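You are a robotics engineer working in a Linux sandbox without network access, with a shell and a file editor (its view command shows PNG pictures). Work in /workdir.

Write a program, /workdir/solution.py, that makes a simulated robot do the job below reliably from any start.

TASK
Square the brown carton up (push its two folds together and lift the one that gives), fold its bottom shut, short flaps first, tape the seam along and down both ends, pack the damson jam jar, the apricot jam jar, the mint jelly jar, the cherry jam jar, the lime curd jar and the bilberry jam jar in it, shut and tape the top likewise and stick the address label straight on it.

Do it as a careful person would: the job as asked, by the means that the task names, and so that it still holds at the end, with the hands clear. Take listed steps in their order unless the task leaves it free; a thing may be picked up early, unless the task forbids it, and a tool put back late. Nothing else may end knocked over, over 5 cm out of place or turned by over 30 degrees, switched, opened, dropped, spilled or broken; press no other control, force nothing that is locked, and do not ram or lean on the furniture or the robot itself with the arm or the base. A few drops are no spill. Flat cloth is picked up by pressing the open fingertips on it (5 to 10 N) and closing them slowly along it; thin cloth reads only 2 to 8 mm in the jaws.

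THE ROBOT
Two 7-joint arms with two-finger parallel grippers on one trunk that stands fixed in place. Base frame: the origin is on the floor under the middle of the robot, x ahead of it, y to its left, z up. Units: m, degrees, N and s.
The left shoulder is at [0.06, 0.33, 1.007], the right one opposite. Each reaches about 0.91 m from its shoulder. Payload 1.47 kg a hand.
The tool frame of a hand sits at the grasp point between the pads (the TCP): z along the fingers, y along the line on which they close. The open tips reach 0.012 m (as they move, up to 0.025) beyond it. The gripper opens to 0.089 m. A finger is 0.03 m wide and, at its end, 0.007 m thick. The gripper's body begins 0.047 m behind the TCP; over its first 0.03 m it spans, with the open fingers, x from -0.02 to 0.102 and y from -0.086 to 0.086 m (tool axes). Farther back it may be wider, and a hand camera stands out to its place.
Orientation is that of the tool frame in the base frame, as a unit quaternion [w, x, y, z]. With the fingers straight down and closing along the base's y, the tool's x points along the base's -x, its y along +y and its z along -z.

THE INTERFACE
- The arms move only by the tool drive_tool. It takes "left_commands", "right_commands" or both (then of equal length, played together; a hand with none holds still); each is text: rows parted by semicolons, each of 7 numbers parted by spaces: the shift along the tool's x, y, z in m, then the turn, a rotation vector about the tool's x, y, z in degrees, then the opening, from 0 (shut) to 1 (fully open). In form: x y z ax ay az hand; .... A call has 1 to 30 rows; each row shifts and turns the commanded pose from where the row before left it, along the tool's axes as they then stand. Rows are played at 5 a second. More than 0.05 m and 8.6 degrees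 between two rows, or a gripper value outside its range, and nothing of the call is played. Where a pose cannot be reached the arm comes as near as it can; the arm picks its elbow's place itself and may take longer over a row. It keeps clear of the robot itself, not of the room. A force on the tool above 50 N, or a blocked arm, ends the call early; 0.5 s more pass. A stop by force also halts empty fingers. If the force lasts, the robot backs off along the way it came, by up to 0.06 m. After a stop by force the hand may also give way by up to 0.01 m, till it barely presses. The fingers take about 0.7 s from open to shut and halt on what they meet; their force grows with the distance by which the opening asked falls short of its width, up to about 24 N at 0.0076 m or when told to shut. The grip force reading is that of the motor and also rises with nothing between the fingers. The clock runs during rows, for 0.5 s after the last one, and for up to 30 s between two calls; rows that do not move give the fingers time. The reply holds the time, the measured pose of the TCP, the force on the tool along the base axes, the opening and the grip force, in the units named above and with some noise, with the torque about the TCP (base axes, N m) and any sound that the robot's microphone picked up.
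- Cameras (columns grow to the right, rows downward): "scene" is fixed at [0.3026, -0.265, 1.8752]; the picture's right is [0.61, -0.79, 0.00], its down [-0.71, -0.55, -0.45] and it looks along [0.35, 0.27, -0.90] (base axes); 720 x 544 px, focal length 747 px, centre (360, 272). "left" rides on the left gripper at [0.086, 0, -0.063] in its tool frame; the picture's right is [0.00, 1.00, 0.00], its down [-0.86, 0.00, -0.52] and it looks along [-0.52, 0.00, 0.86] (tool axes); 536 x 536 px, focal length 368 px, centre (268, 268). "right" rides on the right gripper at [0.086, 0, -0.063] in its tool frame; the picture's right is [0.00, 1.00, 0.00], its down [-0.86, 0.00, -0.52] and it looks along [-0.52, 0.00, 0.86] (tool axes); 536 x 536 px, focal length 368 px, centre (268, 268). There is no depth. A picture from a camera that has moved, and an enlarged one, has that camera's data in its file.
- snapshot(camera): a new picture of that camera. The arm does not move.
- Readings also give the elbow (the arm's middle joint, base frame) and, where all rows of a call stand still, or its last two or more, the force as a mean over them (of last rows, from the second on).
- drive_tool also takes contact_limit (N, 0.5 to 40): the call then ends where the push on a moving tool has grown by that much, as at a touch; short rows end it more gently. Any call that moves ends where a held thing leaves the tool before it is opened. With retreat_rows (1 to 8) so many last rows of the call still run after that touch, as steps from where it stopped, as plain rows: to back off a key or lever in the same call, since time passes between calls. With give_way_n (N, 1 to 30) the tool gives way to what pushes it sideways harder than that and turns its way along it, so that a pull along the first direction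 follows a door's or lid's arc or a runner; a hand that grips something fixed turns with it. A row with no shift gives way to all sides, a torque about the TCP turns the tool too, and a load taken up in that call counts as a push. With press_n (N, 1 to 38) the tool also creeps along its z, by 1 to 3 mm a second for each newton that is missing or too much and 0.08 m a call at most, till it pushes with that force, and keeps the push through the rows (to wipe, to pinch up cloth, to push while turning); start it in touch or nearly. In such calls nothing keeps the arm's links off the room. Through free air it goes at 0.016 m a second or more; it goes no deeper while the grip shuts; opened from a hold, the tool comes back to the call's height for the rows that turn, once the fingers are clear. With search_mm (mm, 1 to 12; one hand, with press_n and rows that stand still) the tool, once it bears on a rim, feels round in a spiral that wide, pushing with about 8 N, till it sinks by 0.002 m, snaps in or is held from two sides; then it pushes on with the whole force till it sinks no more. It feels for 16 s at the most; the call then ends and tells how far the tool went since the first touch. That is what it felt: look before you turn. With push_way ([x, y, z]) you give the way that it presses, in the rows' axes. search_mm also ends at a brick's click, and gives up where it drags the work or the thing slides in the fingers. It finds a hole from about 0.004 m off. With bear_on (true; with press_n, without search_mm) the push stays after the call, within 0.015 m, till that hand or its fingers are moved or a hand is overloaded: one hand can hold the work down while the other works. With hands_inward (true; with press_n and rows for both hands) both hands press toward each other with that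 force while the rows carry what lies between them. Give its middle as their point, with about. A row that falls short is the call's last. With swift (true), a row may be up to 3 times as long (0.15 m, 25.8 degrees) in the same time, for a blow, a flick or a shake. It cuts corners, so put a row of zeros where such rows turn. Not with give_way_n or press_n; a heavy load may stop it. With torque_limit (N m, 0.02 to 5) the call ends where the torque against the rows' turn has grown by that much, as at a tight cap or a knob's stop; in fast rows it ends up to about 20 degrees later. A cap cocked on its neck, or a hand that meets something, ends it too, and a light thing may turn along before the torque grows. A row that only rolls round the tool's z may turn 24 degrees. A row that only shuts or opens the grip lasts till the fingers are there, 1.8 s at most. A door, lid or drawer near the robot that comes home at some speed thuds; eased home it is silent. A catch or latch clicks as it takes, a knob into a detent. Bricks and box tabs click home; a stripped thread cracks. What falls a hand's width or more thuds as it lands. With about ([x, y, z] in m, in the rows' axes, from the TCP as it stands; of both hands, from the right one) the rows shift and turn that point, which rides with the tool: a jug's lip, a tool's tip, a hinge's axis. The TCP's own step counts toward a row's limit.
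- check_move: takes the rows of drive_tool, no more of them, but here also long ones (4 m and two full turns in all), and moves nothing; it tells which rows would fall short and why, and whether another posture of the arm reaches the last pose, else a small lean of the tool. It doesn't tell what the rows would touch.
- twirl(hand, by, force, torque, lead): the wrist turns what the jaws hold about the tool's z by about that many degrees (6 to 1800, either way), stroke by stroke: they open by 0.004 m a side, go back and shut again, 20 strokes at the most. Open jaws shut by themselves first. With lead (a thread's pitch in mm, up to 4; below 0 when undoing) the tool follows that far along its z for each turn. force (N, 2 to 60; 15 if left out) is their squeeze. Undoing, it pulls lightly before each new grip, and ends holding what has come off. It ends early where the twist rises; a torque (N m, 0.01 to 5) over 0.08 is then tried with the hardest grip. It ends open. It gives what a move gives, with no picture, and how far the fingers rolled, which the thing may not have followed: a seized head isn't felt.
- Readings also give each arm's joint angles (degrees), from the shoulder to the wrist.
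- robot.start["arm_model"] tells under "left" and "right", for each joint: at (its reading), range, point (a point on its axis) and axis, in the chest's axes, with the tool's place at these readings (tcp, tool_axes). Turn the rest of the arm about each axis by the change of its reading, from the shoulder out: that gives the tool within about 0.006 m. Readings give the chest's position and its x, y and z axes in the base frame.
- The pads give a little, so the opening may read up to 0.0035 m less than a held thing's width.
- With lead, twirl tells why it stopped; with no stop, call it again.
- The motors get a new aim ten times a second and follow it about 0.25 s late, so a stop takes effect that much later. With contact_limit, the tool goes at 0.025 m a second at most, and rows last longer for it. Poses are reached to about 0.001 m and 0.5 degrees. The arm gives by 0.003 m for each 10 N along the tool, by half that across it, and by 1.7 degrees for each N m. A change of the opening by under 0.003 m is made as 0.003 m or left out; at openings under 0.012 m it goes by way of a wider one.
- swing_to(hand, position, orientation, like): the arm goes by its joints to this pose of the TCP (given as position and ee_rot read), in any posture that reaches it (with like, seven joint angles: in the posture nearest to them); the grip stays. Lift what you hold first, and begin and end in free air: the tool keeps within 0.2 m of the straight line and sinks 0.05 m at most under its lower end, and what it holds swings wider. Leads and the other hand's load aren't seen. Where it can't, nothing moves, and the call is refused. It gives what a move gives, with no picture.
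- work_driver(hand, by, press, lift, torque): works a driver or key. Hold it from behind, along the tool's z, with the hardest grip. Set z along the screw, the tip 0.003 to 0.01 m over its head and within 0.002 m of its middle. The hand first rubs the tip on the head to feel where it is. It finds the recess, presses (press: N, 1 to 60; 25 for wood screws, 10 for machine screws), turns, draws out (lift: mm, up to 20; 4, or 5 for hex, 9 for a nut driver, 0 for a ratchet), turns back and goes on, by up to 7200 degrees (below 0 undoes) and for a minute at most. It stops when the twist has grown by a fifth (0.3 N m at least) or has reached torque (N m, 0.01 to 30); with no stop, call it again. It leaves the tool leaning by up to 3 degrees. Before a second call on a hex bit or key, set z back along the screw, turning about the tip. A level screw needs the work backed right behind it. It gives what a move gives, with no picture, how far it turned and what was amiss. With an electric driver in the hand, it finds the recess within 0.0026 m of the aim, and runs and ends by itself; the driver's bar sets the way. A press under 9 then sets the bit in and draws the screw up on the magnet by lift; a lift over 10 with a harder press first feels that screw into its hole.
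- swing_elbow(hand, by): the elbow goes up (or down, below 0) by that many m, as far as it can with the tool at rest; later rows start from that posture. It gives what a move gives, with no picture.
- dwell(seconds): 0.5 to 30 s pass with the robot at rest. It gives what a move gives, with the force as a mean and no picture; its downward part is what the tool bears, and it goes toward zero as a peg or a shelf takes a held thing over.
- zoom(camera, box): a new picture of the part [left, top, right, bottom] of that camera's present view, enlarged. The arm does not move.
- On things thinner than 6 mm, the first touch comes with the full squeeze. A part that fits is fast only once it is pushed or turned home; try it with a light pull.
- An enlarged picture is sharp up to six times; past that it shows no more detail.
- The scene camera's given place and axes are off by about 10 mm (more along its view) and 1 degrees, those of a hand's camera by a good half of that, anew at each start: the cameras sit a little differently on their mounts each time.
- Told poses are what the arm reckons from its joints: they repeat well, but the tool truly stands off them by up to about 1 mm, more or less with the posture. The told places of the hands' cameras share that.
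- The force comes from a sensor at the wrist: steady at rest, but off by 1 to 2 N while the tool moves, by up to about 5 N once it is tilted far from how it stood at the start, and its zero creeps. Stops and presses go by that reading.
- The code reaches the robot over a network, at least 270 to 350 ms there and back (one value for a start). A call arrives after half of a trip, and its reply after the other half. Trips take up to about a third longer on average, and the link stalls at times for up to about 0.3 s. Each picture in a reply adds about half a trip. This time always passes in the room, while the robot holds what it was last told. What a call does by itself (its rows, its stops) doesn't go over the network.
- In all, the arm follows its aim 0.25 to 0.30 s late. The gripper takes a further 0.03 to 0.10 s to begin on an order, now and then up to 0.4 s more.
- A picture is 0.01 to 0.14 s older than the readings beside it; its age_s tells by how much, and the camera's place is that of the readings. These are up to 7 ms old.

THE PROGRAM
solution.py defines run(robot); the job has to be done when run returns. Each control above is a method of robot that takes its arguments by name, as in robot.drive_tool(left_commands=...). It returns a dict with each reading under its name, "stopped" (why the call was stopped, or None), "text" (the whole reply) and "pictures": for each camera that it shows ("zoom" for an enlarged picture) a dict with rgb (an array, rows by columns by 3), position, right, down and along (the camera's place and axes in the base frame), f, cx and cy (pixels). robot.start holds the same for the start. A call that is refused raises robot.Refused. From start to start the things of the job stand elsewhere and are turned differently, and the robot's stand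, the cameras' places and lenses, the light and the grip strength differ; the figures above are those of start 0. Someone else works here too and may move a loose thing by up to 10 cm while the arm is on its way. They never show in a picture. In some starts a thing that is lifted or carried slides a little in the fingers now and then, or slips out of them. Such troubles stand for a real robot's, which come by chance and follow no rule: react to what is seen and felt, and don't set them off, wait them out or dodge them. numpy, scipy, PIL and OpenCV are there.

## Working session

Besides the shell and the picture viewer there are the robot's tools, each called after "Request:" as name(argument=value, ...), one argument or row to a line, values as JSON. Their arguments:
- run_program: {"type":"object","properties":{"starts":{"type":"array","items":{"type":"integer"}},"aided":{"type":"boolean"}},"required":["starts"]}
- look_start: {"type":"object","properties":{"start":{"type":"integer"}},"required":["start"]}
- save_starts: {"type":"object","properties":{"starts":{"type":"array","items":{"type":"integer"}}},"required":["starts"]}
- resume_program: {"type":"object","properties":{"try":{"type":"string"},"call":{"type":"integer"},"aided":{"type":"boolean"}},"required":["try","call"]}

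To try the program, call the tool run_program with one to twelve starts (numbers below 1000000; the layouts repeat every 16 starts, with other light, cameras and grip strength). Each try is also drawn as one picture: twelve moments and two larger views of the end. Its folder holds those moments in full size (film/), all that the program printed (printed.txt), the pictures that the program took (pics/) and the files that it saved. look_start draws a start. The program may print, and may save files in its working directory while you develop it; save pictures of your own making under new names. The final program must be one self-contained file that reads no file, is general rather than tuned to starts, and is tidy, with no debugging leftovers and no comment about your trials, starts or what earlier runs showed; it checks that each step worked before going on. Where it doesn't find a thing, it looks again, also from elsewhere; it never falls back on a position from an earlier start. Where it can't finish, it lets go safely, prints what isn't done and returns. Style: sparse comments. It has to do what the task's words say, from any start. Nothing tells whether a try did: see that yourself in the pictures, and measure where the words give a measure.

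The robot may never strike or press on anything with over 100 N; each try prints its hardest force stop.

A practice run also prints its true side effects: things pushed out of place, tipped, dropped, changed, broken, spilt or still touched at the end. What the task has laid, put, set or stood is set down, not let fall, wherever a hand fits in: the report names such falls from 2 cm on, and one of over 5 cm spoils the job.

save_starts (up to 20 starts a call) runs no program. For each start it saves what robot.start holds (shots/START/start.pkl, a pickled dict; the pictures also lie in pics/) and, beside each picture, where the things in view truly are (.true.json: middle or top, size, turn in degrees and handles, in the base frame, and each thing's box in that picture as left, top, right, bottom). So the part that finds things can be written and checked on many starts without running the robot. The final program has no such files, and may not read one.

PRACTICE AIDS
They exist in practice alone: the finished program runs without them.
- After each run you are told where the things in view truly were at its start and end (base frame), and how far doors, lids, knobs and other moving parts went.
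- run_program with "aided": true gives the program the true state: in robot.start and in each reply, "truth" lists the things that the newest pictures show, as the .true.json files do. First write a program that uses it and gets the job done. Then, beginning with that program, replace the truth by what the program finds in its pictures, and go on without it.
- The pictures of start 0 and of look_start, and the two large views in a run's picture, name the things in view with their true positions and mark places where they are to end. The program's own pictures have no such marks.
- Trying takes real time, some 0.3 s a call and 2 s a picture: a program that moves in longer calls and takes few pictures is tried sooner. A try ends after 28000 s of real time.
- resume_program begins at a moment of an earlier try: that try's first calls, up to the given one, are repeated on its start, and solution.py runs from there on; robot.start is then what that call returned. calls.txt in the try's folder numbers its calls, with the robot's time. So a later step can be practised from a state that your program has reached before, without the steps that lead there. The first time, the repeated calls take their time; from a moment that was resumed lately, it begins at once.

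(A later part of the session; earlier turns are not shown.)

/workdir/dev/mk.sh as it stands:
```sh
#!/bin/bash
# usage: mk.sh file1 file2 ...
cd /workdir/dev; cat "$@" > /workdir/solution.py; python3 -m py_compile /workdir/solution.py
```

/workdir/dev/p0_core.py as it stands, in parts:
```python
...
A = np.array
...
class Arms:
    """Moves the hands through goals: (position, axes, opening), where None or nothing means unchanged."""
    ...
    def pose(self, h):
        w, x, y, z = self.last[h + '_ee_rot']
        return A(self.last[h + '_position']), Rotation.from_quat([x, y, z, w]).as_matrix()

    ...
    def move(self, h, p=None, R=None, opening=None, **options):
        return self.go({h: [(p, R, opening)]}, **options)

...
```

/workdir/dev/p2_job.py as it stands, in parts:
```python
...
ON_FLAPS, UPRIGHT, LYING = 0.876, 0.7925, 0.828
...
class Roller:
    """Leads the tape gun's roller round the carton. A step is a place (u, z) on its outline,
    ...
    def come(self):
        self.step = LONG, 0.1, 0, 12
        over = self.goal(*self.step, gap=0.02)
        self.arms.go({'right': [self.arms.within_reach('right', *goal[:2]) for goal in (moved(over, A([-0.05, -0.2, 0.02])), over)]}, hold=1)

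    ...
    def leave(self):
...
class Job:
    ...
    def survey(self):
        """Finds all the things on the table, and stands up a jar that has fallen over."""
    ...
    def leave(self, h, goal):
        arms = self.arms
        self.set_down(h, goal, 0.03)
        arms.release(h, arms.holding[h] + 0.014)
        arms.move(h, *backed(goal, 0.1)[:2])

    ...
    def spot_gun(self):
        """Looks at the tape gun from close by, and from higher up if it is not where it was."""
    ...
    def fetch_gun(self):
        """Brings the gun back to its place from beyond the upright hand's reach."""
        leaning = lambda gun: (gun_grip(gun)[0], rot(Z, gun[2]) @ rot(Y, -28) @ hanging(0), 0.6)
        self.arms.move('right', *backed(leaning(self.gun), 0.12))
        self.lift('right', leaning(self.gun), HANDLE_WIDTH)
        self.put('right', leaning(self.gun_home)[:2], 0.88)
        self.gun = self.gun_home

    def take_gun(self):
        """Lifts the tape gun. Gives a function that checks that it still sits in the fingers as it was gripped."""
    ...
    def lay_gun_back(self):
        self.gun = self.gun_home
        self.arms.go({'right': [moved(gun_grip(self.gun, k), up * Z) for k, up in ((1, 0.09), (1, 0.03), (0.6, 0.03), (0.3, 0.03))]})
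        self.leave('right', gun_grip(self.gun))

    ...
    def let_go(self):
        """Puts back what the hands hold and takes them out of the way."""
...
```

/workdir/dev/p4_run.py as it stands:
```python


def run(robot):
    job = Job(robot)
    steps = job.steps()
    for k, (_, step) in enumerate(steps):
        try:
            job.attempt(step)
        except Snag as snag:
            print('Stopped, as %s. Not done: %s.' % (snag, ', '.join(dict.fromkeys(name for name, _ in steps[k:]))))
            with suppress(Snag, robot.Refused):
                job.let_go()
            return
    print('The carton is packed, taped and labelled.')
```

Request:
run_program(
  starts=[100,112],
  aided=true,
)

```text
start 100: the program ran to its end; ended at 179 s after 81 calls; force stops 0; side effects: none; picture: runs/067_start100/film.png
truly, at the start (base frame, m): brown carton middle [0.655, -0.015, 0.742], turned -90.0 degrees; damson jam jar middle [0.535, 0.164, 0.772], turned -124.0 degrees; brown carton inside top [0.61, -0.015, 0.828], turned -90.0 degrees; apricot jam jar middle [0.837, 0.034, 0.772], turned 15.0 degrees; mint jelly jar middle [0.839, -0.064, 0.772], turned 158.0 degrees; cherry jam jar middle [0.583, -0.373, 0.772], turned 162.0 degrees; lime curd jar middle [0.667, -0.371, 0.772], turned 56.0 degrees; bilberry jam jar middle [0.812, -0.361, 0.772], turned -153.0 degrees; address label middle [0.68, 0.285, 0.816], turned -90.0 degrees; brown carton back bottom flap middle [0.561, -0.185, 0.752], turned to 0.0 degrees (shut 90.0, open 0.0); brown carton left bottom flap middle [0.565, 0.02, 0.749], turned to 0.0 degrees (shut 90.0, open 0.0); brown carton front bottom flap middle [0.561, -0.015, 0.742], turned to 0.0 degrees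 (shut 90.0, open 0.0); brown carton back wall middle [0.655, -0.185, 0.752], turned to 178.0 degrees (shut 90.0, open 0.0); brown carton left wall middle [0.655, 0.02, 0.749], turned to 2.0 degrees (shut 90.0, open 0.0); label feeder middle [0.706, 0.285, 0.777], turned -90.0 degrees; brown carton back top flap middle [0.749, -0.185, 0.752], turned to 0.0 degrees (shut 90.0, open 0.0)
truly, at the end (base frame, m): brown carton middle [0.655, -0.015, 0.742], turned -90.0 degrees; damson jam jar middle [0.535, 0.164, 0.772], turned -124.0 degrees; brown carton inside top [0.61, -0.015, 0.828], turned -90.0 degrees; apricot jam jar middle [0.837, 0.034, 0.772], turned 15.0 degrees; mint jelly jar middle [0.839, -0.064, 0.772], turned 158.0 degrees; cherry jam jar middle [0.583, -0.373, 0.772], turned 162.0 degrees; lime curd jar middle [0.667, -0.371, 0.772], turned 56.0 degrees; bilberry jam jar middle [0.812, -0.361, 0.772], turned -153.0 degrees; address label middle [0.68, 0.285, 0.816], turned -90.0 degrees; brown carton back bottom flap middle [0.561, -0.185, 0.752], turned to 0.0 degrees (shut 90.0, open 0.0)
truly, parts that move: brown carton back bottom flap turns from 90 (shut) to 0 (open) degrees: 0 at the start, 0 to 0 on the way, 0 at the end; brown carton left bottom flap turns from 90 (shut) to 0 (open) degrees: 0 at the start, 0 to 0 on the way, 0 at the end; brown carton front bottom flap turns from 90 (shut) to 0 (open) degrees: 0 at the start, 0 to 0 on the way, 0 at the end; brown carton back wall turns from 90 (shut) to 0 (open) degrees: 178 at the start, 178 to 178 on the way, 178 at the end; brown carton left wall turns from 90 (shut) to 0 (open) degrees: 2 at the start, 2 to 2 on the way, 2 at the end; brown carton back top flap turns from 90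 (shut) to 0 (open) degrees: 0 at the start, 0 to 0 on the way, 0 at the end; brown carton right bottom flap turns from 90 (shut) to 0 (open) degrees: -0 at the start, -0 to -0 on the way, -0 at the end; brown carton right wall turns from 90 (shut) to 0 (open) degrees: 2 at the start, 2 to 2 on the way, 2 at the end
start [ 0.82  -0.534 -0.25 ]
home [  0.871  -0.555 -20.5  ] taken at [  0.871  -0.555 -20.75 ]
home [  0.871  -0.555 -20.5  ] taken at [  0.873  -0.554 -19.5  ]

start 112: the program crashed; ended at 63 s after 30 calls; force stops 0; side effects: none; picture: runs/067_start112/film.png
truly, at the start (base frame, m): damson jam jar middle [0.541, 0.4, 0.772], turned -57.0 degrees; brown carton inside top [0.614, 0.098, 0.828], turned -103.0 degrees; apricot jam jar middle [0.628, 0.281, 0.772], turned 77.0 degrees; mint jelly jar middle [0.796, 0.273, 0.772], turned -26.0 degrees; cherry jam jar middle [0.567, -0.23, 0.772], turned -108.0 degrees; lime curd jar middle [0.673, -0.253, 0.772], turned -77.0 degrees; bilberry jam jar middle [0.878, -0.228, 0.772], turned 134.0 degrees; address label middle [0.658, 0.421, 0.816], turned -83.0 degrees; brown carton right bottom flap middle [0.525, -0.092, 0.745], turned to -0.0 degrees (shut 90.0, open 0.0); brown carton back bottom flap middle [0.529, -0.057, 0.752], turned to 0.0 degrees (shut 90.0, open 0.0); brown carton back wall middle [0.621, -0.078, 0.752], turned to 178.0 degrees (shut 90.0, open 0.0); brown carton left bottom flap middle [0.578, 0.142, 0.749], turned to 0.0 degrees (shut 90.0, open 0.0); brown carton front bottom flap middle [0.566, 0.108, 0.742], turned to 0.0 degrees (shut 90.0, open 0.0); brown carton back top flap middle [0.712, -0.098, 0.752], turned to 0.0 degrees (shut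 90.0, open 0.0); brown carton left wall middle [0.666, 0.122, 0.749], turned to 2.0 degrees (shut 90.0, open 0.0); label feeder middle [0.684, 0.424, 0.777], turned -83.0 degrees
truly, at the end (base frame, m): brown carton middle [0.658, 0.088, 0.742], turned -103.0 degrees; damson jam jar middle [0.541, 0.4, 0.772], turned -57.0 degrees; brown carton inside top [0.614, 0.098, 0.828], turned -103.0 degrees; apricot jam jar middle [0.628, 0.281, 0.772], turned 77.0 degrees; mint jelly jar middle [0.796, 0.273, 0.772], turned -26.0 degrees; cherry jam jar middle [0.567, -0.23, 0.772], turned -108.0 degrees; lime curd jar middle [0.673, -0.253, 0.772], turned -77.0 degrees; bilberry jam jar middle [0.878, -0.228, 0.772], turned 134.0 degrees; address label middle [0.658, 0.421, 0.816], turned -83.0 degrees; red tape gun middle [0.669, -0.393, 0.769], turned -1.0 degrees; brown carton back top flap middle [0.712, -0.098, 0.752], turned to 0.0 degrees (shut 90.0, open 0.0); brown carton back wall middle [0.621, -0.078, 0.752], turned to 178.0 degrees (shut 90.0, open 0.0); brown carton back bottom flap middle [0.529, -0.057, 0.752], turned to 0.0 degrees (shut 90.0, open 0.0); label feeder middle [0.684, 0.424, 0.777], turned -83.0 degrees; brown carton left bottom flap middle [0.578, 0.142, 0.749], turned to 0.0 degrees (shut 90.0, open 0.0)
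truly, parts that move: brown carton right bottom flap turns from 90 (shut) to 0 (open) degrees: -0 at the start, -0 to -0 on the way, -0 at the end; brown carton back bottom flap turns from 90 (shut) to 0 (open) degrees: 0 at the start, 0 to 0 on the way, 0 at the end; brown carton back wall turns from 90 (shut) to 0 (open) degrees: 178 at the start, 178 to 178 on the way, 178 at the end; brown carton left bottom flap turns from 90 (shut) to 0 (open) degrees: 0 at the start, 0 to 0 on the way, 0 at the end; brown carton front bottom flap turns from 90 (shut) to 0 (open) degrees: 0 at the start, 0 to 0 on the way, 0 at the end; brown carton back top flap turns from 90 (shut) to 0 (open) degrees: 0 at the start, 0 to 0 on the way, 0 at the end; brown carton left wall turns from 90 (shut) to 0 (open) degrees: 2 at the start, 2 to 2 on the way, 2 at the end; brown carton left top flap turns from 90 (shut) to 0 (open) degrees: 0 at the start, 0 to 0 on the way, 0 at the end
start [ 0.819 -0.435  0.   ]
Traceback (most recent call last):
  File "solution.py", line 1649, in run
    job.fetch_gun()
    ~~~~~~~~~~~~~^^
  File "solution.py", line 1467, in fetch_gun
    self.put('right', leaning(self.gun_home)[:2], 0.88)
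    ~~~~~~~~^^^^^^^^^^^^^^^^^^^^^^^^^^^^^^^^^^^^^^^^^^^
  File "solution.py", line 1190, in put
    self.travel(h, moved(goal, 0.09 * Z)[:2], height)
    ~~~~~~~~~~~^^^^^^^^^^^^^^^^^^^^^^^^^^^^^^^^^^^^^^
  File "solution.py", line 1146, in travel
    self.arms.go({h: [self.arms.raised(h, height), over, goal]}, **options)
    ~~~~~~~~~~~~^^^^^^^^^^^^^^^^^^^^^^^^^^^^^^^^^^^^^^^^^^^^^^^^^^^^^^^^^^^
  File "solution.py", line 207, in go
    self.check_holds()
    ~~~~~~~~~~~~~~~~^^
  File "solution.py", line 224, in check_holds
    raise Snag('a thing slipped out of the %s hand' % h)
<run_path>.Snag: a thing slipped out of the right hand
```

View /workdir/runs/067_start112/film.png

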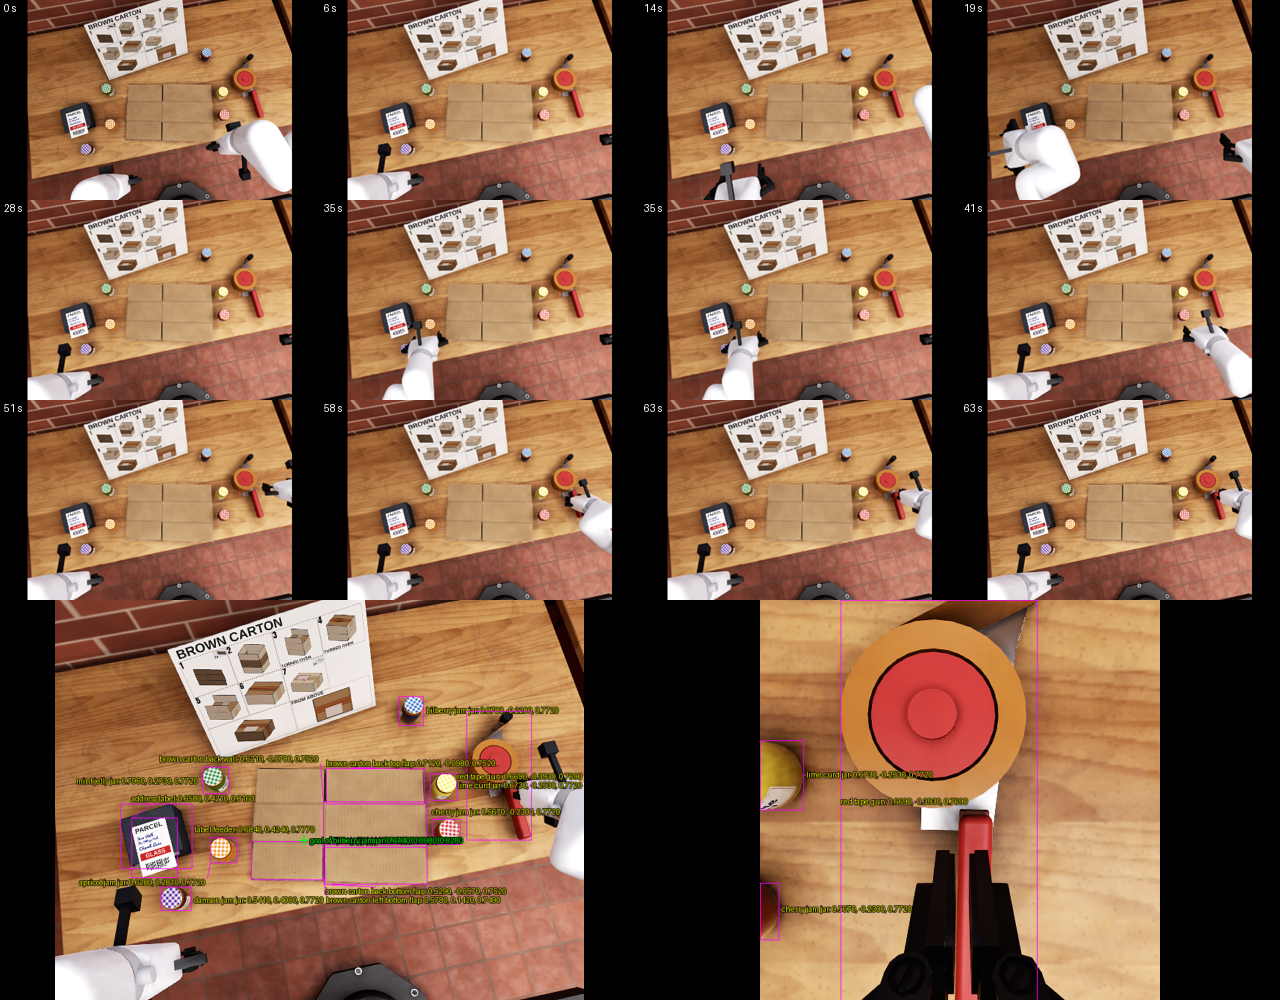

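```bash
cd /workdir/runs; tail -8 067_start112/calls.txt; grep -n "take_gun\|HUB" 056_start112/log.txt | cut -c1-220 | head -24; cat 056_start112/printed.txt
```

```text
23 50.9 s drive_tool
24 51.3 s snapshot
25 53.2 s drive_tool
26 54.5 s drive_tool
27 57.5 s drive_tool
28 59.8 s drive_tool
29 61.6 s drive_tool
30 62.6 s drive_tool
161:[142 t=358] drive look_down:967<take_gun:1424 | R 0.616 -0.400 0.981 F(0.4 0.2 0.2) T(-0.03 0.07 -0.01) o=88.7 J(10 -0 -18 128 10 22 -16) 
162:[143 t=358] snaps look_down:968<take_gun:1424 right Bb=45 Bw=88 Fb=51 Ft=1 Lb=89 Lw=92 in [0.613, 0.015, 0.921] yaw -12.0 tilt 90
164:[144 t=361] drive take_gun:1432<tape:1457 | R 0.616 -0.403 0.813 F(0.5 0.3 -0.6) T(-0.05 0.09 0.00) o=53.6 J(7 29 -16 106 11 46 -14) 
165:[145 t=364] drive take_gun:1433<tape:1457 | R 0.615 -0.403 0.768 F(0.4 0.4 -0.2) T(-0.07 0.07 0.00) o=53.6 J(7 34 -16 107 14 41 -17) 
166:[146 t=366] drive grip:251<take_gun:1435 | R 0.615 -0.403 0.768 F(0.9 1.0 -0.6) T(-0.21 0.02 0.09) o=22.0 J(7 34 -16 107 14 41 -17) 
167:[147 t=366] snaps take_gun:1437<tape:1457 right Bb=45 Bw=88 Fb=51 Ft=1 Lb=89 Lw=92 in [0.613, 0.015, 0.921] yaw -12.0 tilt 90
168:HUB0 -2.8 -2.0 -1.2 -0.6 -0.2 0.2 0.6
169:HUB 0.0
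170:[148 t=368] drive take_gun:1442<tape:1457 | R 0.614 -0.403 0.848 F(0.5 0.5 -4.9) T(-0.17 0.45 0.01) o=22.0 J(9 26 -18 104 10 52 -14) 
173:HUB 0.2
178:HUB 1.0
202:HUB 1.0
457:[394 t=1002] drive look_down:967<take_gun:1424 | R 0.620 -0.399 0.980 F(0.9 0.4 0.4) T(-0.03 0.16 -0.06) o=88.7 J(-1 0 -7 127 10 23 -16) 
458:[395 t=1002] snaps look_down:968<take_gun:1424 right Bt=45 Ft=52 Lt=89 Lw=92 Rt=89 Rw=92 in [0.596, 0.012, 0.748] yaw 166.0 tilt 90
460:[396 t=1006] drive take_gun:1432<tape:1457 | R 0.617 -0.402 0.813 F(0.6 1.0 -0.1) T(-0.13 0.11 -0.03) o=53.3 J(-1 29 -7 105 4 47 -10) 
461:[397 t=1009] drive take_gun:1433<tape:1457 | R 0.617 -0.403 0.768 F(0.8 0.8 -0.4) T(-0.10 0.15 -0.04) o=53.3 J(-2 33 -6 106 5 41 -11) 
462:[398 t=1011] drive grip:251<take_gun:1435 | R 0.617 -0.403 0.768 F(1.8 0.1 0.0) T(-0.02 0.40 -0.07) o=22.0 J(-2 34 -6 106 5 41 -11) 
463:[399 t=1011] snaps take_gun:1437<tape:1457 right Bt=45 Fb=90 Ft=52 Lb=90 Lt=89 Lw=92 in [0.596, 0.012, 0.748] yaw 166.0 tilt 90
464:HUB0 -3.0 -2.0 -1.4 -0.8 -0.4 -0.2 0.0
465:HUB 0.0
466:[400 t=1014] drive take_gun:1442<tape:1457 | R 0.618 -0.402 0.848 F(1.4 0.8 -4.2) T(-0.17 0.59 -0.03) o=21.7 J(-1 26 -7 103 3 52 -9) 
469:HUB 0.6
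475:HUB 1.4
499:HUB 0.6
At 577 s: a thing slipped out of the left hand.
At 644 s: a thing slipped out of the left hand.
At 744 s: a thing slipped out of the left hand.
done 1190.5
```

```bash
cd /workdir/dev; cat > x10.py <<'E'


def run(robot):
    job = Job(robot)
    arms = job.arms
    job.survey()
    job.spot_gun()
    home = job.gun
    _go = Arms.go
    for k in range(6):
        job.gun_home = home + ([0.09, -0.02, -20] if k % 2 == 0 else 0)
        try:
            job.spot_gun()
            job.fetch_gun()
            job.spot_gun()
            print(k, 'ok', (job.gun - job.gun_home).round(3))
        except Snag as e:
            print(k, e, arms.pose('right')[0].round(3))
            job.let_go()
E
./mk.sh p0_core.py p1_vision.py p2_job.py x10.py
```

```text
(no output)
```

Request:
run_program(
  starts=[112,120,124],
  aided=true,
)

```text
start 112: the program ran to its end; ended at 203 s after 108 calls; force stops 0; side effects: none; picture: runs/068_start112/film.png
truly, at the start (base frame, m): damson jam jar middle [0.541, 0.4, 0.772], turned -57.0 degrees; brown carton inside top [0.614, 0.098, 0.828], turned -103.0 degrees; apricot jam jar middle [0.628, 0.281, 0.772], turned 77.0 degrees; mint jelly jar middle [0.796, 0.273, 0.772], turned -26.0 degrees; cherry jam jar middle [0.567, -0.23, 0.772], turned -108.0 degrees; lime curd jar middle [0.673, -0.253, 0.772], turned -77.0 degrees; bilberry jam jar middle [0.878, -0.228, 0.772], turned 134.0 degrees; address label middle [0.658, 0.421, 0.816], turned -83.0 degrees; brown carton right bottom flap middle [0.525, -0.092, 0.745], turned to -0.0 degrees (shut 90.0, open 0.0); brown carton back bottom flap middle [0.529, -0.057, 0.752], turned to 0.0 degrees (shut 90.0, open 0.0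); brown carton back wall middle [0.621, -0.078, 0.752], turned to 178.0 degrees (shut 90.0, open 0.0); brown carton left bottom flap middle [0.578, 0.142, 0.749], turned to 0.0 degrees (shut 90.0, open 0.0); brown carton front bottom flap middle [0.566, 0.108, 0.742], turned to 0.0 degrees (shut 90.0, open 0.0); brown carton back top flap middle [0.712, -0.098, 0.752], turned to 0.0 degrees (shut 90.0, open 0.0); brown carton left wall middle [0.666, 0.122, 0.749], turned to 2.0 degrees (shut 90.0, open 0.0); label feeder middle [0.684, 0.424, 0.777], turned -83.0 degrees
truly, at the end (base frame, m): brown carton middle [0.658, 0.088, 0.742], turned -103.0 degrees; damson jam jar middle [0.541, 0.4, 0.772], turned -57.0 degrees; brown carton inside top [0.614, 0.098, 0.828], turned -103.0 degrees; apricot jam jar middle [0.628, 0.281, 0.772], turned 77.0 degrees; mint jelly jar middle [0.796, 0.273, 0.772], turned -26.0 degrees; cherry jam jar middle [0.567, -0.23, 0.772], turned -108.0 degrees; lime curd jar middle [0.673, -0.253, 0.772], turned -77.0 degrees; bilberry jam jar middle [0.878, -0.228, 0.772], turned 134.0 degrees; address label middle [0.658, 0.421, 0.816], turned -83.0 degrees; red tape gun middle [0.68, -0.385, 0.769], turned 0.0 degrees; brown carton right top flap middle [0.701, -0.132, 0.745], turned to -0.0 degrees (shut 90.0, open 0.0); brown carton right wall middle [0.613, -0.112, 0.745], turned to 2.0 degrees (shut 90.0, open 0.0); brown carton back top flap middle [0.712, -0.098, 0.752], turned to 0.0 degrees (shut 90.0, open 0.0); brown carton back wall middle [0.621, -0.078, 0.752], turned to 178.0 degrees (shut 90.0, open 0.0); brown carton right bottom flap middle [0.525, -0.092, 0.745], turned to -0.0 degrees (shut 90.0, open 0.0);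 brown carton back bottom flap middle [0.529, -0.057, 0.752], turned to 0.0 degrees (shut 90.0, open 0.0)
truly, parts that move: brown carton right bottom flap turns from 90 (shut) to 0 (open) degrees: -0 at the start, -0 to -0 on the way, -0 at the end; brown carton back bottom flap turns from 90 (shut) to 0 (open) degrees: 0 at the start, 0 to 0 on the way, 0 at the end; brown carton back wall turns from 90 (shut) to 0 (open) degrees: 178 at the start, 178 to 178 on the way, 178 at the end; brown carton left bottom flap turns from 90 (shut) to 0 (open) degrees: 0 at the start, 0 to 0 on the way, 0 at the end; brown carton front bottom flap turns from 90 (shut) to 0 (open) degrees: 0 at the start, 0 to 0 on the way, 0 at the end; brown carton back top flap turns from 90 (shut) to 0 (open) degrees: 0 at the start, 0 to 0 on the way, 0 at the end; brown carton left wall turns from 90 (shut) to 0 (open) degrees: 2 at the start, 2 to 2 on the way, 2 at the end; brown carton left top flap turns from 90 (shut) to 0 (open) degrees: 0 at the start, 0 to 0 on the way, 0 at the end
0 ok [-0.    -0.002 -0.25 ]
1 ok [-0.001 -0.001 -0.25 ]
2 ok [0.001 0.    0.25 ]
3 ok [-0.001 -0.     0.   ]
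4 ok [ 0.   -0.    0.25]
5 ok [ 0.001 -0.     0.25 ]

start 120: the program ran to its end; ended at 209 s after 109 calls; force stops 0; side effects: none; picture: runs/068_start120/film.png
truly, at the start (base frame, m): brown carton middle [0.596, 0.074, 0.742], turned -75.0 degrees; damson jam jar middle [0.456, 0.206, 0.772], turned 66.0 degrees; brown carton inside top [0.553, 0.062, 0.828], turned -75.0 degrees; apricot jam jar middle [0.463, 0.293, 0.772], turned -164.0 degrees; mint jelly jar middle [0.437, 0.375, 0.772], turned -40.0 degrees; cherry jam jar middle [0.458, -0.276, 0.772], turned -75.0 degrees; lime curd jar middle [0.561, -0.321, 0.772], turned -91.0 degrees; bilberry jam jar middle [0.751, -0.314, 0.772], turned -21.0 degrees; address label middle [0.599, 0.351, 0.816], turned -114.0 degrees; brown carton back bottom flap middle [0.55, -0.115, 0.752], turned to 0.0 degrees (shut 90.0, open 0.0); brown carton front bottom flap middle [0.506, 0.049, 0.742], turned to 0.0 degrees (shut 90.0, open 0.0); brown carton left bottom flap middle [0.5, 0.084, 0.749], turned to 0.0 degrees (shut 90.0, open 0.0); label feeder middle [0.623, 0.341, 0.777], turned -114.0 degrees; brown carton left wall middle [0.587, 0.108, 0.749], turned to 2.0 degrees (shut 90.0, open 0.0); brown carton back wall middle [0.641, -0.09, 0.752], turned to 178.0 degrees (shut 90.0, open 0.0)
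truly, at the end (base frame, m): brown carton middle [0.596, 0.074, 0.742], turned -75.0 degrees; damson jam jar middle [0.456, 0.206, 0.772], turned 66.0 degrees; brown carton inside top [0.553, 0.062, 0.828], turned -75.0 degrees; apricot jam jar middle [0.463, 0.293, 0.772], turned -164.0 degrees; mint jelly jar middle [0.437, 0.375, 0.772], turned -40.0 degrees; cherry jam jar middle [0.458, -0.276, 0.772], turned -75.0 degrees; lime curd jar middle [0.561, -0.321, 0.772], turned -91.0 degrees; bilberry jam jar middle [0.751, -0.314, 0.772], turned -21.0 degrees; address label middle [0.599, 0.351, 0.816], turned -114.0 degrees; red tape gun middle [0.579, -0.433, 0.769], turned 0.0 degrees; brown carton right bottom flap middle [0.563, -0.148, 0.745], turned to -0.0 degrees (shut 90.0, open 0.0); label feeder middle [0.623, 0.341, 0.777], turned -114.0 degrees; brown carton back bottom flap middle [0.55, -0.115, 0.752], turned to 0.0 degrees (shut 90.0, open 0.0); brown carton back wall middle [0.641, -0.09, 0.752], turned to 178.0 degrees (shut 90.0, open 0.0)
truly, parts that move: brown carton back bottom flap turns from 90 (shut) to 0 (open) degrees: 0 at the start, 0 to 0 on the way, 0 at the end; brown carton front bottom flap turns from 90 (shut) to 0 (open) degrees: 0 at the start, 0 to 0 on the way, 0 at the end; brown carton left bottom flap turns from 90 (shut) to 0 (open) degrees: 0 at the start, 0 to 0 on the way, 0 at the end; brown carton left wall turns from 90 (shut) to 0 (open) degrees: 2 at the start, 2 to 2 on the way, 2 at the end; brown carton back wall turns from 90 (shut) to 0 (open) degrees: 178 at the start, 178 to 178 on the way, 178 at the end; brown carton back top flap turns from 90 (shut) to 0 (open) degrees: 0 at the start, 0 to 0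 on the way, 0 at the end; brown carton left top flap turns from 90 (shut) to 0 (open) degrees: 0 at the start, 0 to 0 on the way, 0 at the end; brown carton front top flap turns from 90 (shut) to 0 (open) degrees: 0 at the start, 0 to 0 on the way, 0 at the end
0 ok [ 0.001 -0.003 -0.25 ]
1 ok [0.002 0.    0.   ]
2 ok [-0.    -0.003 -0.5  ]
3 ok [0.    0.001 0.25 ]
4 ok [-0.    -0.001 -0.25 ]
5 ok [-0.   0.  -0.5]

start 124: the program ran to its end; ended at 206 s after 108 calls; force stops 0; side effects: none; picture: runs/068_start124/film.png
truly, at the start (base frame, m): damson jam jar middle [0.608, 0.275, 0.772], turned -130.0 degrees; brown carton inside top [0.621, 0.073, 0.828], turned -89.0 degrees; apricot jam jar middle [0.443, 0.223, 0.772], turned 60.0 degrees; mint jelly jar middle [0.73, 0.318, 0.772], turned -174.0 degrees; cherry jam jar middle [0.529, -0.245, 0.772], turned 107.0 degrees; lime curd jar middle [0.609, -0.259, 0.772], turned -66.0 degrees; bilberry jam jar middle [0.759, -0.239, 0.772], turned 138.0 degrees; address label middle [0.56, 0.422, 0.816], turned -74.0 degrees; brown carton back bottom flap middle [0.573, -0.098, 0.752], turned to 0.0 degrees (shut 90.0, open 0.0); brown carton back wall middle [0.667, -0.097, 0.752], turned to 178.0 degrees (shut 90.0, open 0.0); brown carton front bottom flap middle [0.571, 0.072, 0.742], turned to 0.0 degrees (shut 90.0, open 0.0); brown carton left bottom flap middle [0.575, 0.107, 0.749], turned to 0.0 degrees (shut 90.0, open 0.0); brown carton back top flap middle [0.761, -0.095, 0.752], turned to 0.0 degrees (shut 90.0, open 0.0); brown carton left wall middle [0.665, 0.108, 0.749], turned to 2.0 degrees (shut 90.0, open 0.0); red tape gun middle [0.628, -0.385, 0.769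], turned 0.0 degrees; label feeder middle [0.585, 0.429, 0.777], turned -74.0 degrees
truly, at the end (base frame, m): brown carton middle [0.665, 0.073, 0.742], turned -89.0 degrees; damson jam jar middle [0.608, 0.275, 0.772], turned -130.0 degrees; brown carton inside top [0.621, 0.073, 0.828], turned -89.0 degrees; apricot jam jar middle [0.443, 0.223, 0.772], turned 60.0 degrees; mint jelly jar middle [0.73, 0.318, 0.772], turned -174.0 degrees; cherry jam jar middle [0.529, -0.245, 0.772], turned 107.0 degrees; lime curd jar middle [0.609, -0.259, 0.772], turned -66.0 degrees; bilberry jam jar middle [0.759, -0.239, 0.772], turned 138.0 degrees; address label middle [0.56, 0.422, 0.816], turned -74.0 degrees; red tape gun middle [0.629, -0.386, 0.769], turned 0.0 degrees; brown carton right bottom flap middle [0.578, -0.133, 0.745], turned to -0.0 degrees (shut 90.0, open 0.0); brown carton right wall middle [0.668, -0.132, 0.745], turned to 2.0 degrees (shut 90.0, open 0.0); brown carton back bottom flap middle [0.573, -0.098, 0.752], turned to 0.0 degrees (shut 90.0, open 0.0); brown carton back wall middle [0.667, -0.097, 0.752], turned to 178.0 degrees (shut 90.0, open 0.0); label feeder middle [0.585, 0.429, 0.777], turned -74.0 degrees; brown carton right top flap middle [0.758, -0.131, 0.745], turned to -0.0 degrees (shut 90.0, open 0.0)
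truly, parts that move: brown carton back bottom flap turns from 90 (shut) to 0 (open) degrees: 0 at the start, 0 to 0 on the way, 0 at the end; brown carton back wall turns from 90 (shut) to 0 (open) degrees: 178 at the start, 178 to 178 on the way, 178 at the end; brown carton front bottom flap turns from 90 (shut) to 0 (open) degrees: 0 at the start, 0 to 0 on the way, 0 at the end; brown carton left bottom flap turns from 90 (shut) to 0 (open) degrees: 0 at the start, 0 to 0 on the way, 0 at the end; brown carton back top flap turns from 90 (shut) to 0 (open) degrees: 0 at the start, 0 to 0 on the way, 0 at the end; brown carton left wall turns from 90 (shut) to 0 (open) degrees: 2 at the start, 2 to 2 on the way, 2 at the end; brown carton left top flap turns from 90 (shut) to 0 (open) degrees: 0 at the start, 0 to 0 on the way, 0 at the end; brown carton front top flap turns from 90 (shut) to 0 (open) degrees: 0 at the start, 0 to 0 on the way, 0 at the end
0 ok [-0.001 -0.001 -0.5  ]
1 ok [ 0.001 -0.     0.   ]
2 ok [-0.001 -0.002  0.   ]
3 ok [-0.   -0.   -0.25]
4 ok [ 0.001 -0.001 -0.25 ]
5 ok [ 0.001 -0.002 -0.25 ]
```

```bash
cd /workdir/dev; cat > x11.py <<'E'


def run(robot):
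    job = Job(robot)
    arms = job.arms
    job.survey()
    for k in range(5):
        phase = 'take'
        try:
            roller = Roller(arms, A([0.595, 0.01, -15]), UPRIGHT)
            check = job.take_gun()
            try:
                phase = 'beside'
                arms.move('right', *roller.beside, hold=1)
                check()
                phase = 'come'
                roller.come()
                check()
                phase = 'leave'
            finally:
                if 'right' in arms.holding:
                    roller.leave()
                    job.lay_gun_back()
            print(k, 'ok', end='; ')
        except Snag as e:
            print(k, phase, e, arms.pose('right')[0].round(3))
            try:
                job.let_go()
                job.survey()
                print(job.gun.round(3))
            except Snag as e:
                print(e)
E
./mk.sh p0_core.py p1_vision.py p2_job.py x11.py
```

```text
(no output)
```

Request:
run_program(
  starts=[128,120,112],
  aided=true,
)

```text
start 128: the program ran to its end; ended at 259 s after 112 calls; force stops 0; side effects: none; picture: runs/069_start128/film.png
truly, at the start (base frame, m): damson jam jar middle [0.541, 0.4, 0.772], turned -57.0 degrees; brown carton inside top [0.614, 0.098, 0.828], turned -103.0 degrees; apricot jam jar middle [0.628, 0.28, 0.772], turned 77.0 degrees; mint jelly jar middle [0.796, 0.273, 0.772], turned -26.0 degrees; cherry jam jar middle [0.567, -0.23, 0.772], turned -108.0 degrees; lime curd jar middle [0.673, -0.253, 0.772], turned -77.0 degrees; bilberry jam jar middle [0.878, -0.228, 0.772], turned 134.0 degrees; address label middle [0.658, 0.421, 0.816], turned -83.0 degrees; brown carton left bottom flap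 middle [0.578, 0.142, 0.749], turned to 0.0 degrees (shut 90.0, open 0.0); brown carton front bottom flap middle [0.566, 0.108, 0.742], turned to 0.0 degrees (shut 90.0, open 0.0); brown carton left wall middle [0.666, 0.122, 0.749], turned to 2.0 degrees (shut 90.0, open 0.0); brown carton back bottom flap middle [0.529, -0.057, 0.752], turned to 0.0 degrees (shut 90.0, open 0.0); red tape gun middle [0.678, -0.385, 0.769], turned 0.0 degrees; brown carton right bottom flap middle [0.525, -0.092, 0.745], turned to -0.0 degrees (shut 90.0, open 0.0); label feeder middle [0.684, 0.424, 0.777], turned -83.0 degrees; brown carton back wall middle [0.621, -0.078, 0.752], turned to 178.0 degrees (shut 90.0, open 0.0)
truly, at the end (base frame, m): brown carton middle [0.658, 0.088, 0.742], turned -103.0 degrees; damson jam jar middle [0.541, 0.4, 0.772], turned -57.0 degrees; brown carton inside top [0.614, 0.098, 0.828], turned -103.0 degrees; apricot jam jar middle [0.628, 0.28, 0.772], turned 77.0 degrees; mint jelly jar middle [0.796, 0.273, 0.772], turned -26.0 degrees; cherry jam jar middle [0.567, -0.23, 0.772], turned -108.0 degrees; lime curd jar middle [0.673, -0.253, 0.772], turned -77.0 degrees; bilberry jam jar middle [0.878, -0.228, 0.772], turned 134.0 degrees; address label middle [0.658, 0.421, 0.816], turned -83.0 degrees; red tape gun middle [0.677, -0.383, 0.769], turned 0.0 degrees; brown carton back top flap middle [0.712, -0.099, 0.752], turned to 0.0 degrees (shut 90.0, open 0.0); brown carton back wall middle [0.621, -0.078, 0.752], turned to 178.0 degrees (shut 90.0, open 0.0); brown carton back bottom flap middle [0.529, -0.057, 0.752], turned to 0.0 degrees (shut 90.0, open 0.0); label feeder middle [0.684, 0.424, 0.777], turned -83.0 degrees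; brown carton left bottom flap middle [0.578, 0.142, 0.749], turned to 0.0 degrees (shut 90.0, open 0.0)
truly, parts that move: brown carton left bottom flap turns from 90 (shut) to 0 (open) degrees: 0 at the start, 0 to 0 on the way, 0 at the end; brown carton front bottom flap turns from 90 (shut) to 0 (open) degrees: 0 at the start, 0 to 0 on the way, 0 at the end; brown carton left wall turns from 90 (shut) to 0 (open) degrees: 2 at the start, 2 to 2 on the way, 2 at the end; brown carton back bottom flap turns from 90 (shut) to 0 (open) degrees: 0 at the start, 0 to 0 on the way, 0 at the end; brown carton right bottom flap turns from 90 (shut) to 0 (open) degrees: -0 at the start, -0 to -0 on the way, -0 at the end; brown carton back wall turns from 90 (shut) to 0 (open) degrees: 178 at the start, 178 to 178 on the way, 178 at the end; brown carton back top flap turns from 90 (shut) to 0 (open) degrees: 0 at the start, 0 to 0 on the way, 0 at the end; brown carton left top flap turns from 90 (shut) to 0 (open) degrees: 0 at the start, 0 to 0 on the way, 0 at the end
0 ok; 1 ok; 2 ok; 3 ok; 4 ok;

start 120: the program ran to its end; ended at 246 s after 113 calls; force stops 0; side effects: none; picture: runs/069_start120/film.png
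truly, at the start (base frame, m): brown carton middle [0.596, 0.074, 0.742], turned -75.0 degrees; damson jam jar middle [0.456, 0.206, 0.772], turned 66.0 degrees; brown carton inside top [0.553, 0.062, 0.828], turned -75.0 degrees; apricot jam jar middle [0.463, 0.293, 0.772], turned -164.0 degrees; mint jelly jar middle [0.437, 0.375, 0.772], turned -40.0 degrees; cherry jam jar middle [0.458, -0.276, 0.772], turned -75.0 degrees; lime curd jar middle [0.561, -0.321, 0.772], turned -91.0 degrees; bilberry jam jar middle [0.751, -0.314, 0.772], turned -21.0 degrees; address label middle [0.599, 0.351, 0.816], turned -114.0 degrees; brown carton back bottom flap middle [0.55, -0.115, 0.752], turned to 0.0 degrees (shut 90.0, open 0.0); brown carton front bottom flap middle [0.506, 0.049, 0.742], turned to 0.0 degrees (shut 90.0, open 0.0); brown carton left bottom flap middle [0.5, 0.084, 0.749], turned to 0.0 degrees (shut 90.0, open 0.0); label feeder middle [0.623, 0.341, 0.777], turned -114.0 degrees; brown carton left wall middle [0.587, 0.108, 0.749], turned to 2.0 degrees (shut 90.0, open 0.0); brown carton back wall middle [0.641, -0.09, 0.752], turned to 178.0 degrees (shut 90.0, open 0.0)
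truly, at the end (base frame, m): brown carton middle [0.596, 0.074, 0.742], turned -75.0 degrees; damson jam jar middle [0.456, 0.206, 0.772], turned 66.0 degrees; brown carton inside top [0.553, 0.062, 0.828], turned -75.0 degrees; apricot jam jar middle [0.463, 0.293, 0.772], turned -164.0 degrees; mint jelly jar middle [0.437, 0.375, 0.772], turned -40.0 degrees; cherry jam jar middle [0.458, -0.276, 0.772], turned -75.0 degrees; lime curd jar middle [0.561, -0.321, 0.772], turned -91.0 degrees; bilberry jam jar middle [0.751, -0.314, 0.772], turned -21.0 degrees; address label middle [0.599, 0.351, 0.816], turned -114.0 degrees; red tape gun middle [0.579, -0.434, 0.769], turned 0.0 degrees; brown carton back bottom flap middle [0.55, -0.115, 0.752], turned to 0.0 degrees (shut 90.0, open 0.0); brown carton back wall middle [0.641, -0.09, 0.752], turned to 178.0 degrees (shut 90.0, open 0.0); label feeder middle [0.623, 0.341, 0.777], turned -114.0 degrees
truly, parts that move: brown carton back bottom flap turns from 90 (shut) to 0 (open) degrees: 0 at the start, 0 to 0 on the way, 0 at the end; brown carton front bottom flap turns from 90 (shut) to 0 (open) degrees: 0 at the start, 0 to 0 on the way, 0 at the end; brown carton left bottom flap turns from 90 (shut) to 0 (open) degrees: 0 at the start, 0 to 0 on the way, 0 at the end; brown carton left wall turns from 90 (shut) to 0 (open) degrees: 2 at the start, 2 to 2 on the way, 2 at the end; brown carton back wall turns from 90 (shut) to 0 (open) degrees: 178 at the start, 178 to 178 on the way, 178 at the end; brown carton back top flap turns from 90 (shut) to 0 (open) degrees: 0 at the start, 0 to 0 on the way, 0 at the end; brown carton left top flap turns from 90 (shut) to 0 (open) degrees: 0 at the start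, 0 to 0 on the way, 0 at the end; brown carton front top flap turns from 90 (shut) to 0 (open) degrees: 0 at the start, 0 to 0 on the way, 0 at the end
0 ok; 1 ok; 2 ok; 3 ok; 4 ok;

start 112: the program ran to its end; ended at 250 s after 112 calls; force stops 0; side effects: none; picture: runs/069_start112/film.png
truly, at the start (base frame, m): damson jam jar middle [0.541, 0.4, 0.772], turned -57.0 degrees; brown carton inside top [0.614, 0.098, 0.828], turned -103.0 degrees; apricot jam jar middle [0.628, 0.281, 0.772], turned 77.0 degrees; mint jelly jar middle [0.796, 0.273, 0.772], turned -26.0 degrees; cherry jam jar middle [0.567, -0.23, 0.772], turned -108.0 degrees; lime curd jar middle [0.673, -0.253, 0.772], turned -77.0 degrees; bilberry jam jar middle [0.878, -0.228, 0.772], turned 134.0 degrees; address label middle [0.658, 0.421, 0.816], turned -83.0 degrees; brown carton right bottom flap middle [0.525, -0.092, 0.745], turned to -0.0 degrees (shut 90.0, open 0.0); brown carton back bottom flap middle [0.529, -0.057, 0.752], turned to 0.0 degrees (shut 90.0, open 0.0); brown carton back wall middle [0.621, -0.078, 0.752], turned to 178.0 degrees (shut 90.0, open 0.0); brown carton left bottom flap middle [0.578, 0.142, 0.749], turned to 0.0 degrees (shut 90.0, open 0.0); brown carton front bottom flap middle [0.566, 0.108, 0.742], turned to 0.0 degrees (shut 90.0, open 0.0); brown carton back top flap middle [0.712, -0.098, 0.752], turned to 0.0 degrees (shut 90.0, open 0.0); brown carton left wall middle [0.666, 0.122, 0.749], turned to 2.0 degrees (shut 90.0, open 0.0); label feeder middle [0.684, 0.424, 0.777], turned -83.0 degrees
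truly, at the end (base frame, m): brown carton middle [0.658, 0.088, 0.742], turned -103.0 degrees; damson jam jar middle [0.541, 0.4, 0.772], turned -57.0 degrees; brown carton inside top [0.614, 0.098, 0.828], turned -103.0 degrees; apricot jam jar middle [0.628, 0.281, 0.772], turned 77.0 degrees; mint jelly jar middle [0.796, 0.273, 0.772], turned -26.0 degrees; cherry jam jar middle [0.567, -0.23, 0.772], turned -108.0 degrees; lime curd jar middle [0.673, -0.253, 0.772], turned -77.0 degrees; bilberry jam jar middle [0.878, -0.228, 0.772], turned 134.0 degrees; address label middle [0.658, 0.421, 0.816], turned -83.0 degrees; red tape gun middle [0.678, -0.384, 0.769], turned 0.0 degrees; brown carton back top flap middle [0.712, -0.098, 0.752], turned to 0.0 degrees (shut 90.0, open 0.0); brown carton back wall middle [0.621, -0.078, 0.752], turned to 178.0 degrees (shut 90.0, open 0.0); brown carton back bottom flap middle [0.529, -0.057, 0.752], turned to 0.0 degrees (shut 90.0, open 0.0); label feeder middle [0.684, 0.424, 0.777], turned -83.0 degrees; brown carton left bottom flap middle [0.578, 0.142, 0.749], turned to 0.0 degrees (shut 90.0, open 0.0)
truly, parts that move: brown carton right bottom flap turns from 90 (shut) to 0 (open) degrees: -0 at the start, -0 to -0 on the way, -0 at the end; brown carton back bottom flap turns from 90 (shut) to 0 (open) degrees: 0 at the start, 0 to 0 on the way, 0 at the end; brown carton back wall turns from 90 (shut) to 0 (open) degrees: 178 at the start, 178 to 178 on the way, 178 at the end; brown carton left bottom flap turns from 90 (shut) to 0 (open) degrees: 0 at the start, 0 to 0 on the way, 0 at the end; brown carton front bottom flap turns from 90 (shut) to 0 (open) degrees: 0 at the start, 0 to 0 on the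 way, 0 at the end; brown carton back top flap turns from 90 (shut) to 0 (open) degrees: 0 at the start, 0 to 0 on the way, 0 at the end; brown carton left wall turns from 90 (shut) to 0 (open) degrees: 2 at the start, 2 to 2 on the way, 2 at the end; brown carton left top flap turns from 90 (shut) to 0 (open) degrees: 0 at the start, 0 to 0 on the way, 0 at the end
0 ok; 1 ok; 2 ok; 3 ok; 4 ok;
```

```bash
cd /workdir/dev
for f in p0_core p1_vision p2_job; do cp $f.py $f.v9; done
./mk.sh p0_core.py p1_vision.py p2_job.py p4_run.py; cp ../solution.py final_070.py; cd ..; diff dev/final_062.py solution.py; python - <<'E'
import ast,re,collections
s=open('/workdir/solution.py').read()
t=ast.parse(s)
names=[n.name for n in ast.walk(t) if isinstance(n,(ast.FunctionDef,ast.ClassDef))]+[x.id for n in t.body if isinstance(n,ast.Assign) for x in ast.walk(n.targets[0]) if isinstance(x,ast.Name)]
print([n for n in set(names) if len(re.findall(r'\b%s\b'%n,s))<2])
print('open(' in s, 'truth' in s, len(s.split('\n')))
E
```

```text
273,275c273,275
<     def rest(self):
<         """Brings both hands to their resting places."""
<         homes = {h: (A([0.42, 0.33 * s, 1.12]), hanging(0), 1.0) for h, s in SIDE.items()}
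---
>     def rest(self, hands=tuple(SIDE)):
>         """Brings the hands to their resting places."""
>         homes = {h: (A([0.42, 0.33 * SIDE[h], 1.12]), hanging(0), 1.0) for h in hands}
278,279c278,279
<             for hands in (SIDE, ['left'], ['right']):
<                 if any(map(away, hands)):
---
>             for group in [hands] + [[h] for h in hands]:
>                 if any(map(away, group)):
281,282c281,282
<                         self.go({h: [self.raised(h, 1.08), homes[h]] for h in hands})
<             for h in SIDE:
---
>                         self.go({h: [self.raised(h, 1.08), homes[h]] for h in group})
>             for h in hands:
285c285
<             if not any(map(away, SIDE)):
---
>             if not any(map(away, hands)):
724a725
> HANDLE_WIDTH = 0.022
730c731
< LABEL_END = A([0.04, 0.04, HIGH])
---
> LABEL_END = A([0.04, 0.0435, HIGH])
1165c1166
<         self.take_jar(h, moved(goal, self.jars[name] - spot))
---
>         self.lift(h, moved(goal, self.jars[name] - spot), JAR_WIDTH)
1168c1169
<     def take_jar(self, h, goal):
---
>     def close_on(self, h, goal, width):
1171,1172c1172,1176
<             raise Snag('something is in the way of a jar')
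<         self.arms.grip(h, JAR_WIDTH)
---
>             raise Snag('something is in the way of the %s hand' % h)
>         self.arms.grip(h, width)
> 
>     def lift(self, h, goal, width):
>         self.close_on(h, goal, width)
1234c1238
<                 self.take_jar(h, goal)
---
>                 self.lift(h, goal, JAR_WIDTH)
1447a1452,1469
>     def spot_gun(self):
>         """Looks at the tape gun from close by, and from higher up if it is not where it was."""
>         for height in (0.3, 0.45, 0.3, 0.3):
>             seen = find_gun([self.look_down('right', place([[-0.16, 0.032, 0.78]], self.gun)[0], heading(self.gun[2]), height)])
>             if seen is not None:
>                 shift, self.gun = norm((seen - self.gun)[:2]), seen
>                 if shift < 0.02 and height < 0.4:
>                     return
>         raise Snag('the tape gun is not where it was')
> 
>     def fetch_gun(self):
>         """Brings the gun back to its place from beyond the upright hand's reach."""
>         leaning = lambda gun: (gun_grip(gun)[0], rot(Z, gun[2]) @ rot(Y, -28) @ hanging(0), 0.6)
>         self.arms.move('right', *backed(leaning(self.gun), 0.12))
>         self.lift('right', leaning(self.gun), HANDLE_WIDTH)
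>         self.put('right', leaning(self.gun_home)[:2], 0.88)
>         self.gun = self.gun_home
> 
1451,1458c1473,1479
<         for _ in range(3):
<             view = self.look_down('right', place([[-0.16, 0.032, 0.78]], self.gun)[0], heading(self.gun[2]))
<             seen = find_gun([view])
<             if seen is None:
<                 raise Snag('the tape gun is not where it was')
<             shift, self.gun = norm((seen - self.gun)[:2]), seen
<             if shift < 0.02:
<                 break
---
>         reached = lambda gun: all(arms.reaches('right', *moved(gun_grip(gun, k), 0.08 * Z)) for k in (0, 1))
>         self.spot_gun()
>         if self.gun_home is None:
>             self.gun_home = next(filter(reached, self.gun - np.outer(np.arange(0, 0.2, 0.01), X)), self.gun)
>         if not reached(self.gun - 0.015 * X):
>             self.fetch_gun()
>             self.spot_gun()
1460,1464c1481,1482
<         arms.go({'right': [moved(goal, 0.12 * Z), moved(goal, 0.045 * Z)]})
<         if arms.move('right', *goal, contact_limit=6):
<             raise Snag('something is in the way of the tape gun')
<         arms.grip('right', 0.022)
<         self.gun_home = self.gun if self.gun_home is None else self.gun_home
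---
>         arms.move('right', *backed(goal, 0.12))
>         self.close_on('right', goal, HANDLE_WIDTH)
1562a1581
>         arms.rest(['left'])
1567,1569c1586
<         self.arms.rest()
<         seen, whiteness = find_label([self.look_down('left', middle, X)], middle[2], middle)
<         self.arms.rest()
---
>         seen, whiteness = find_label([self.look_down('right', middle, X)], middle[2], middle)
[]
False False 1654
```

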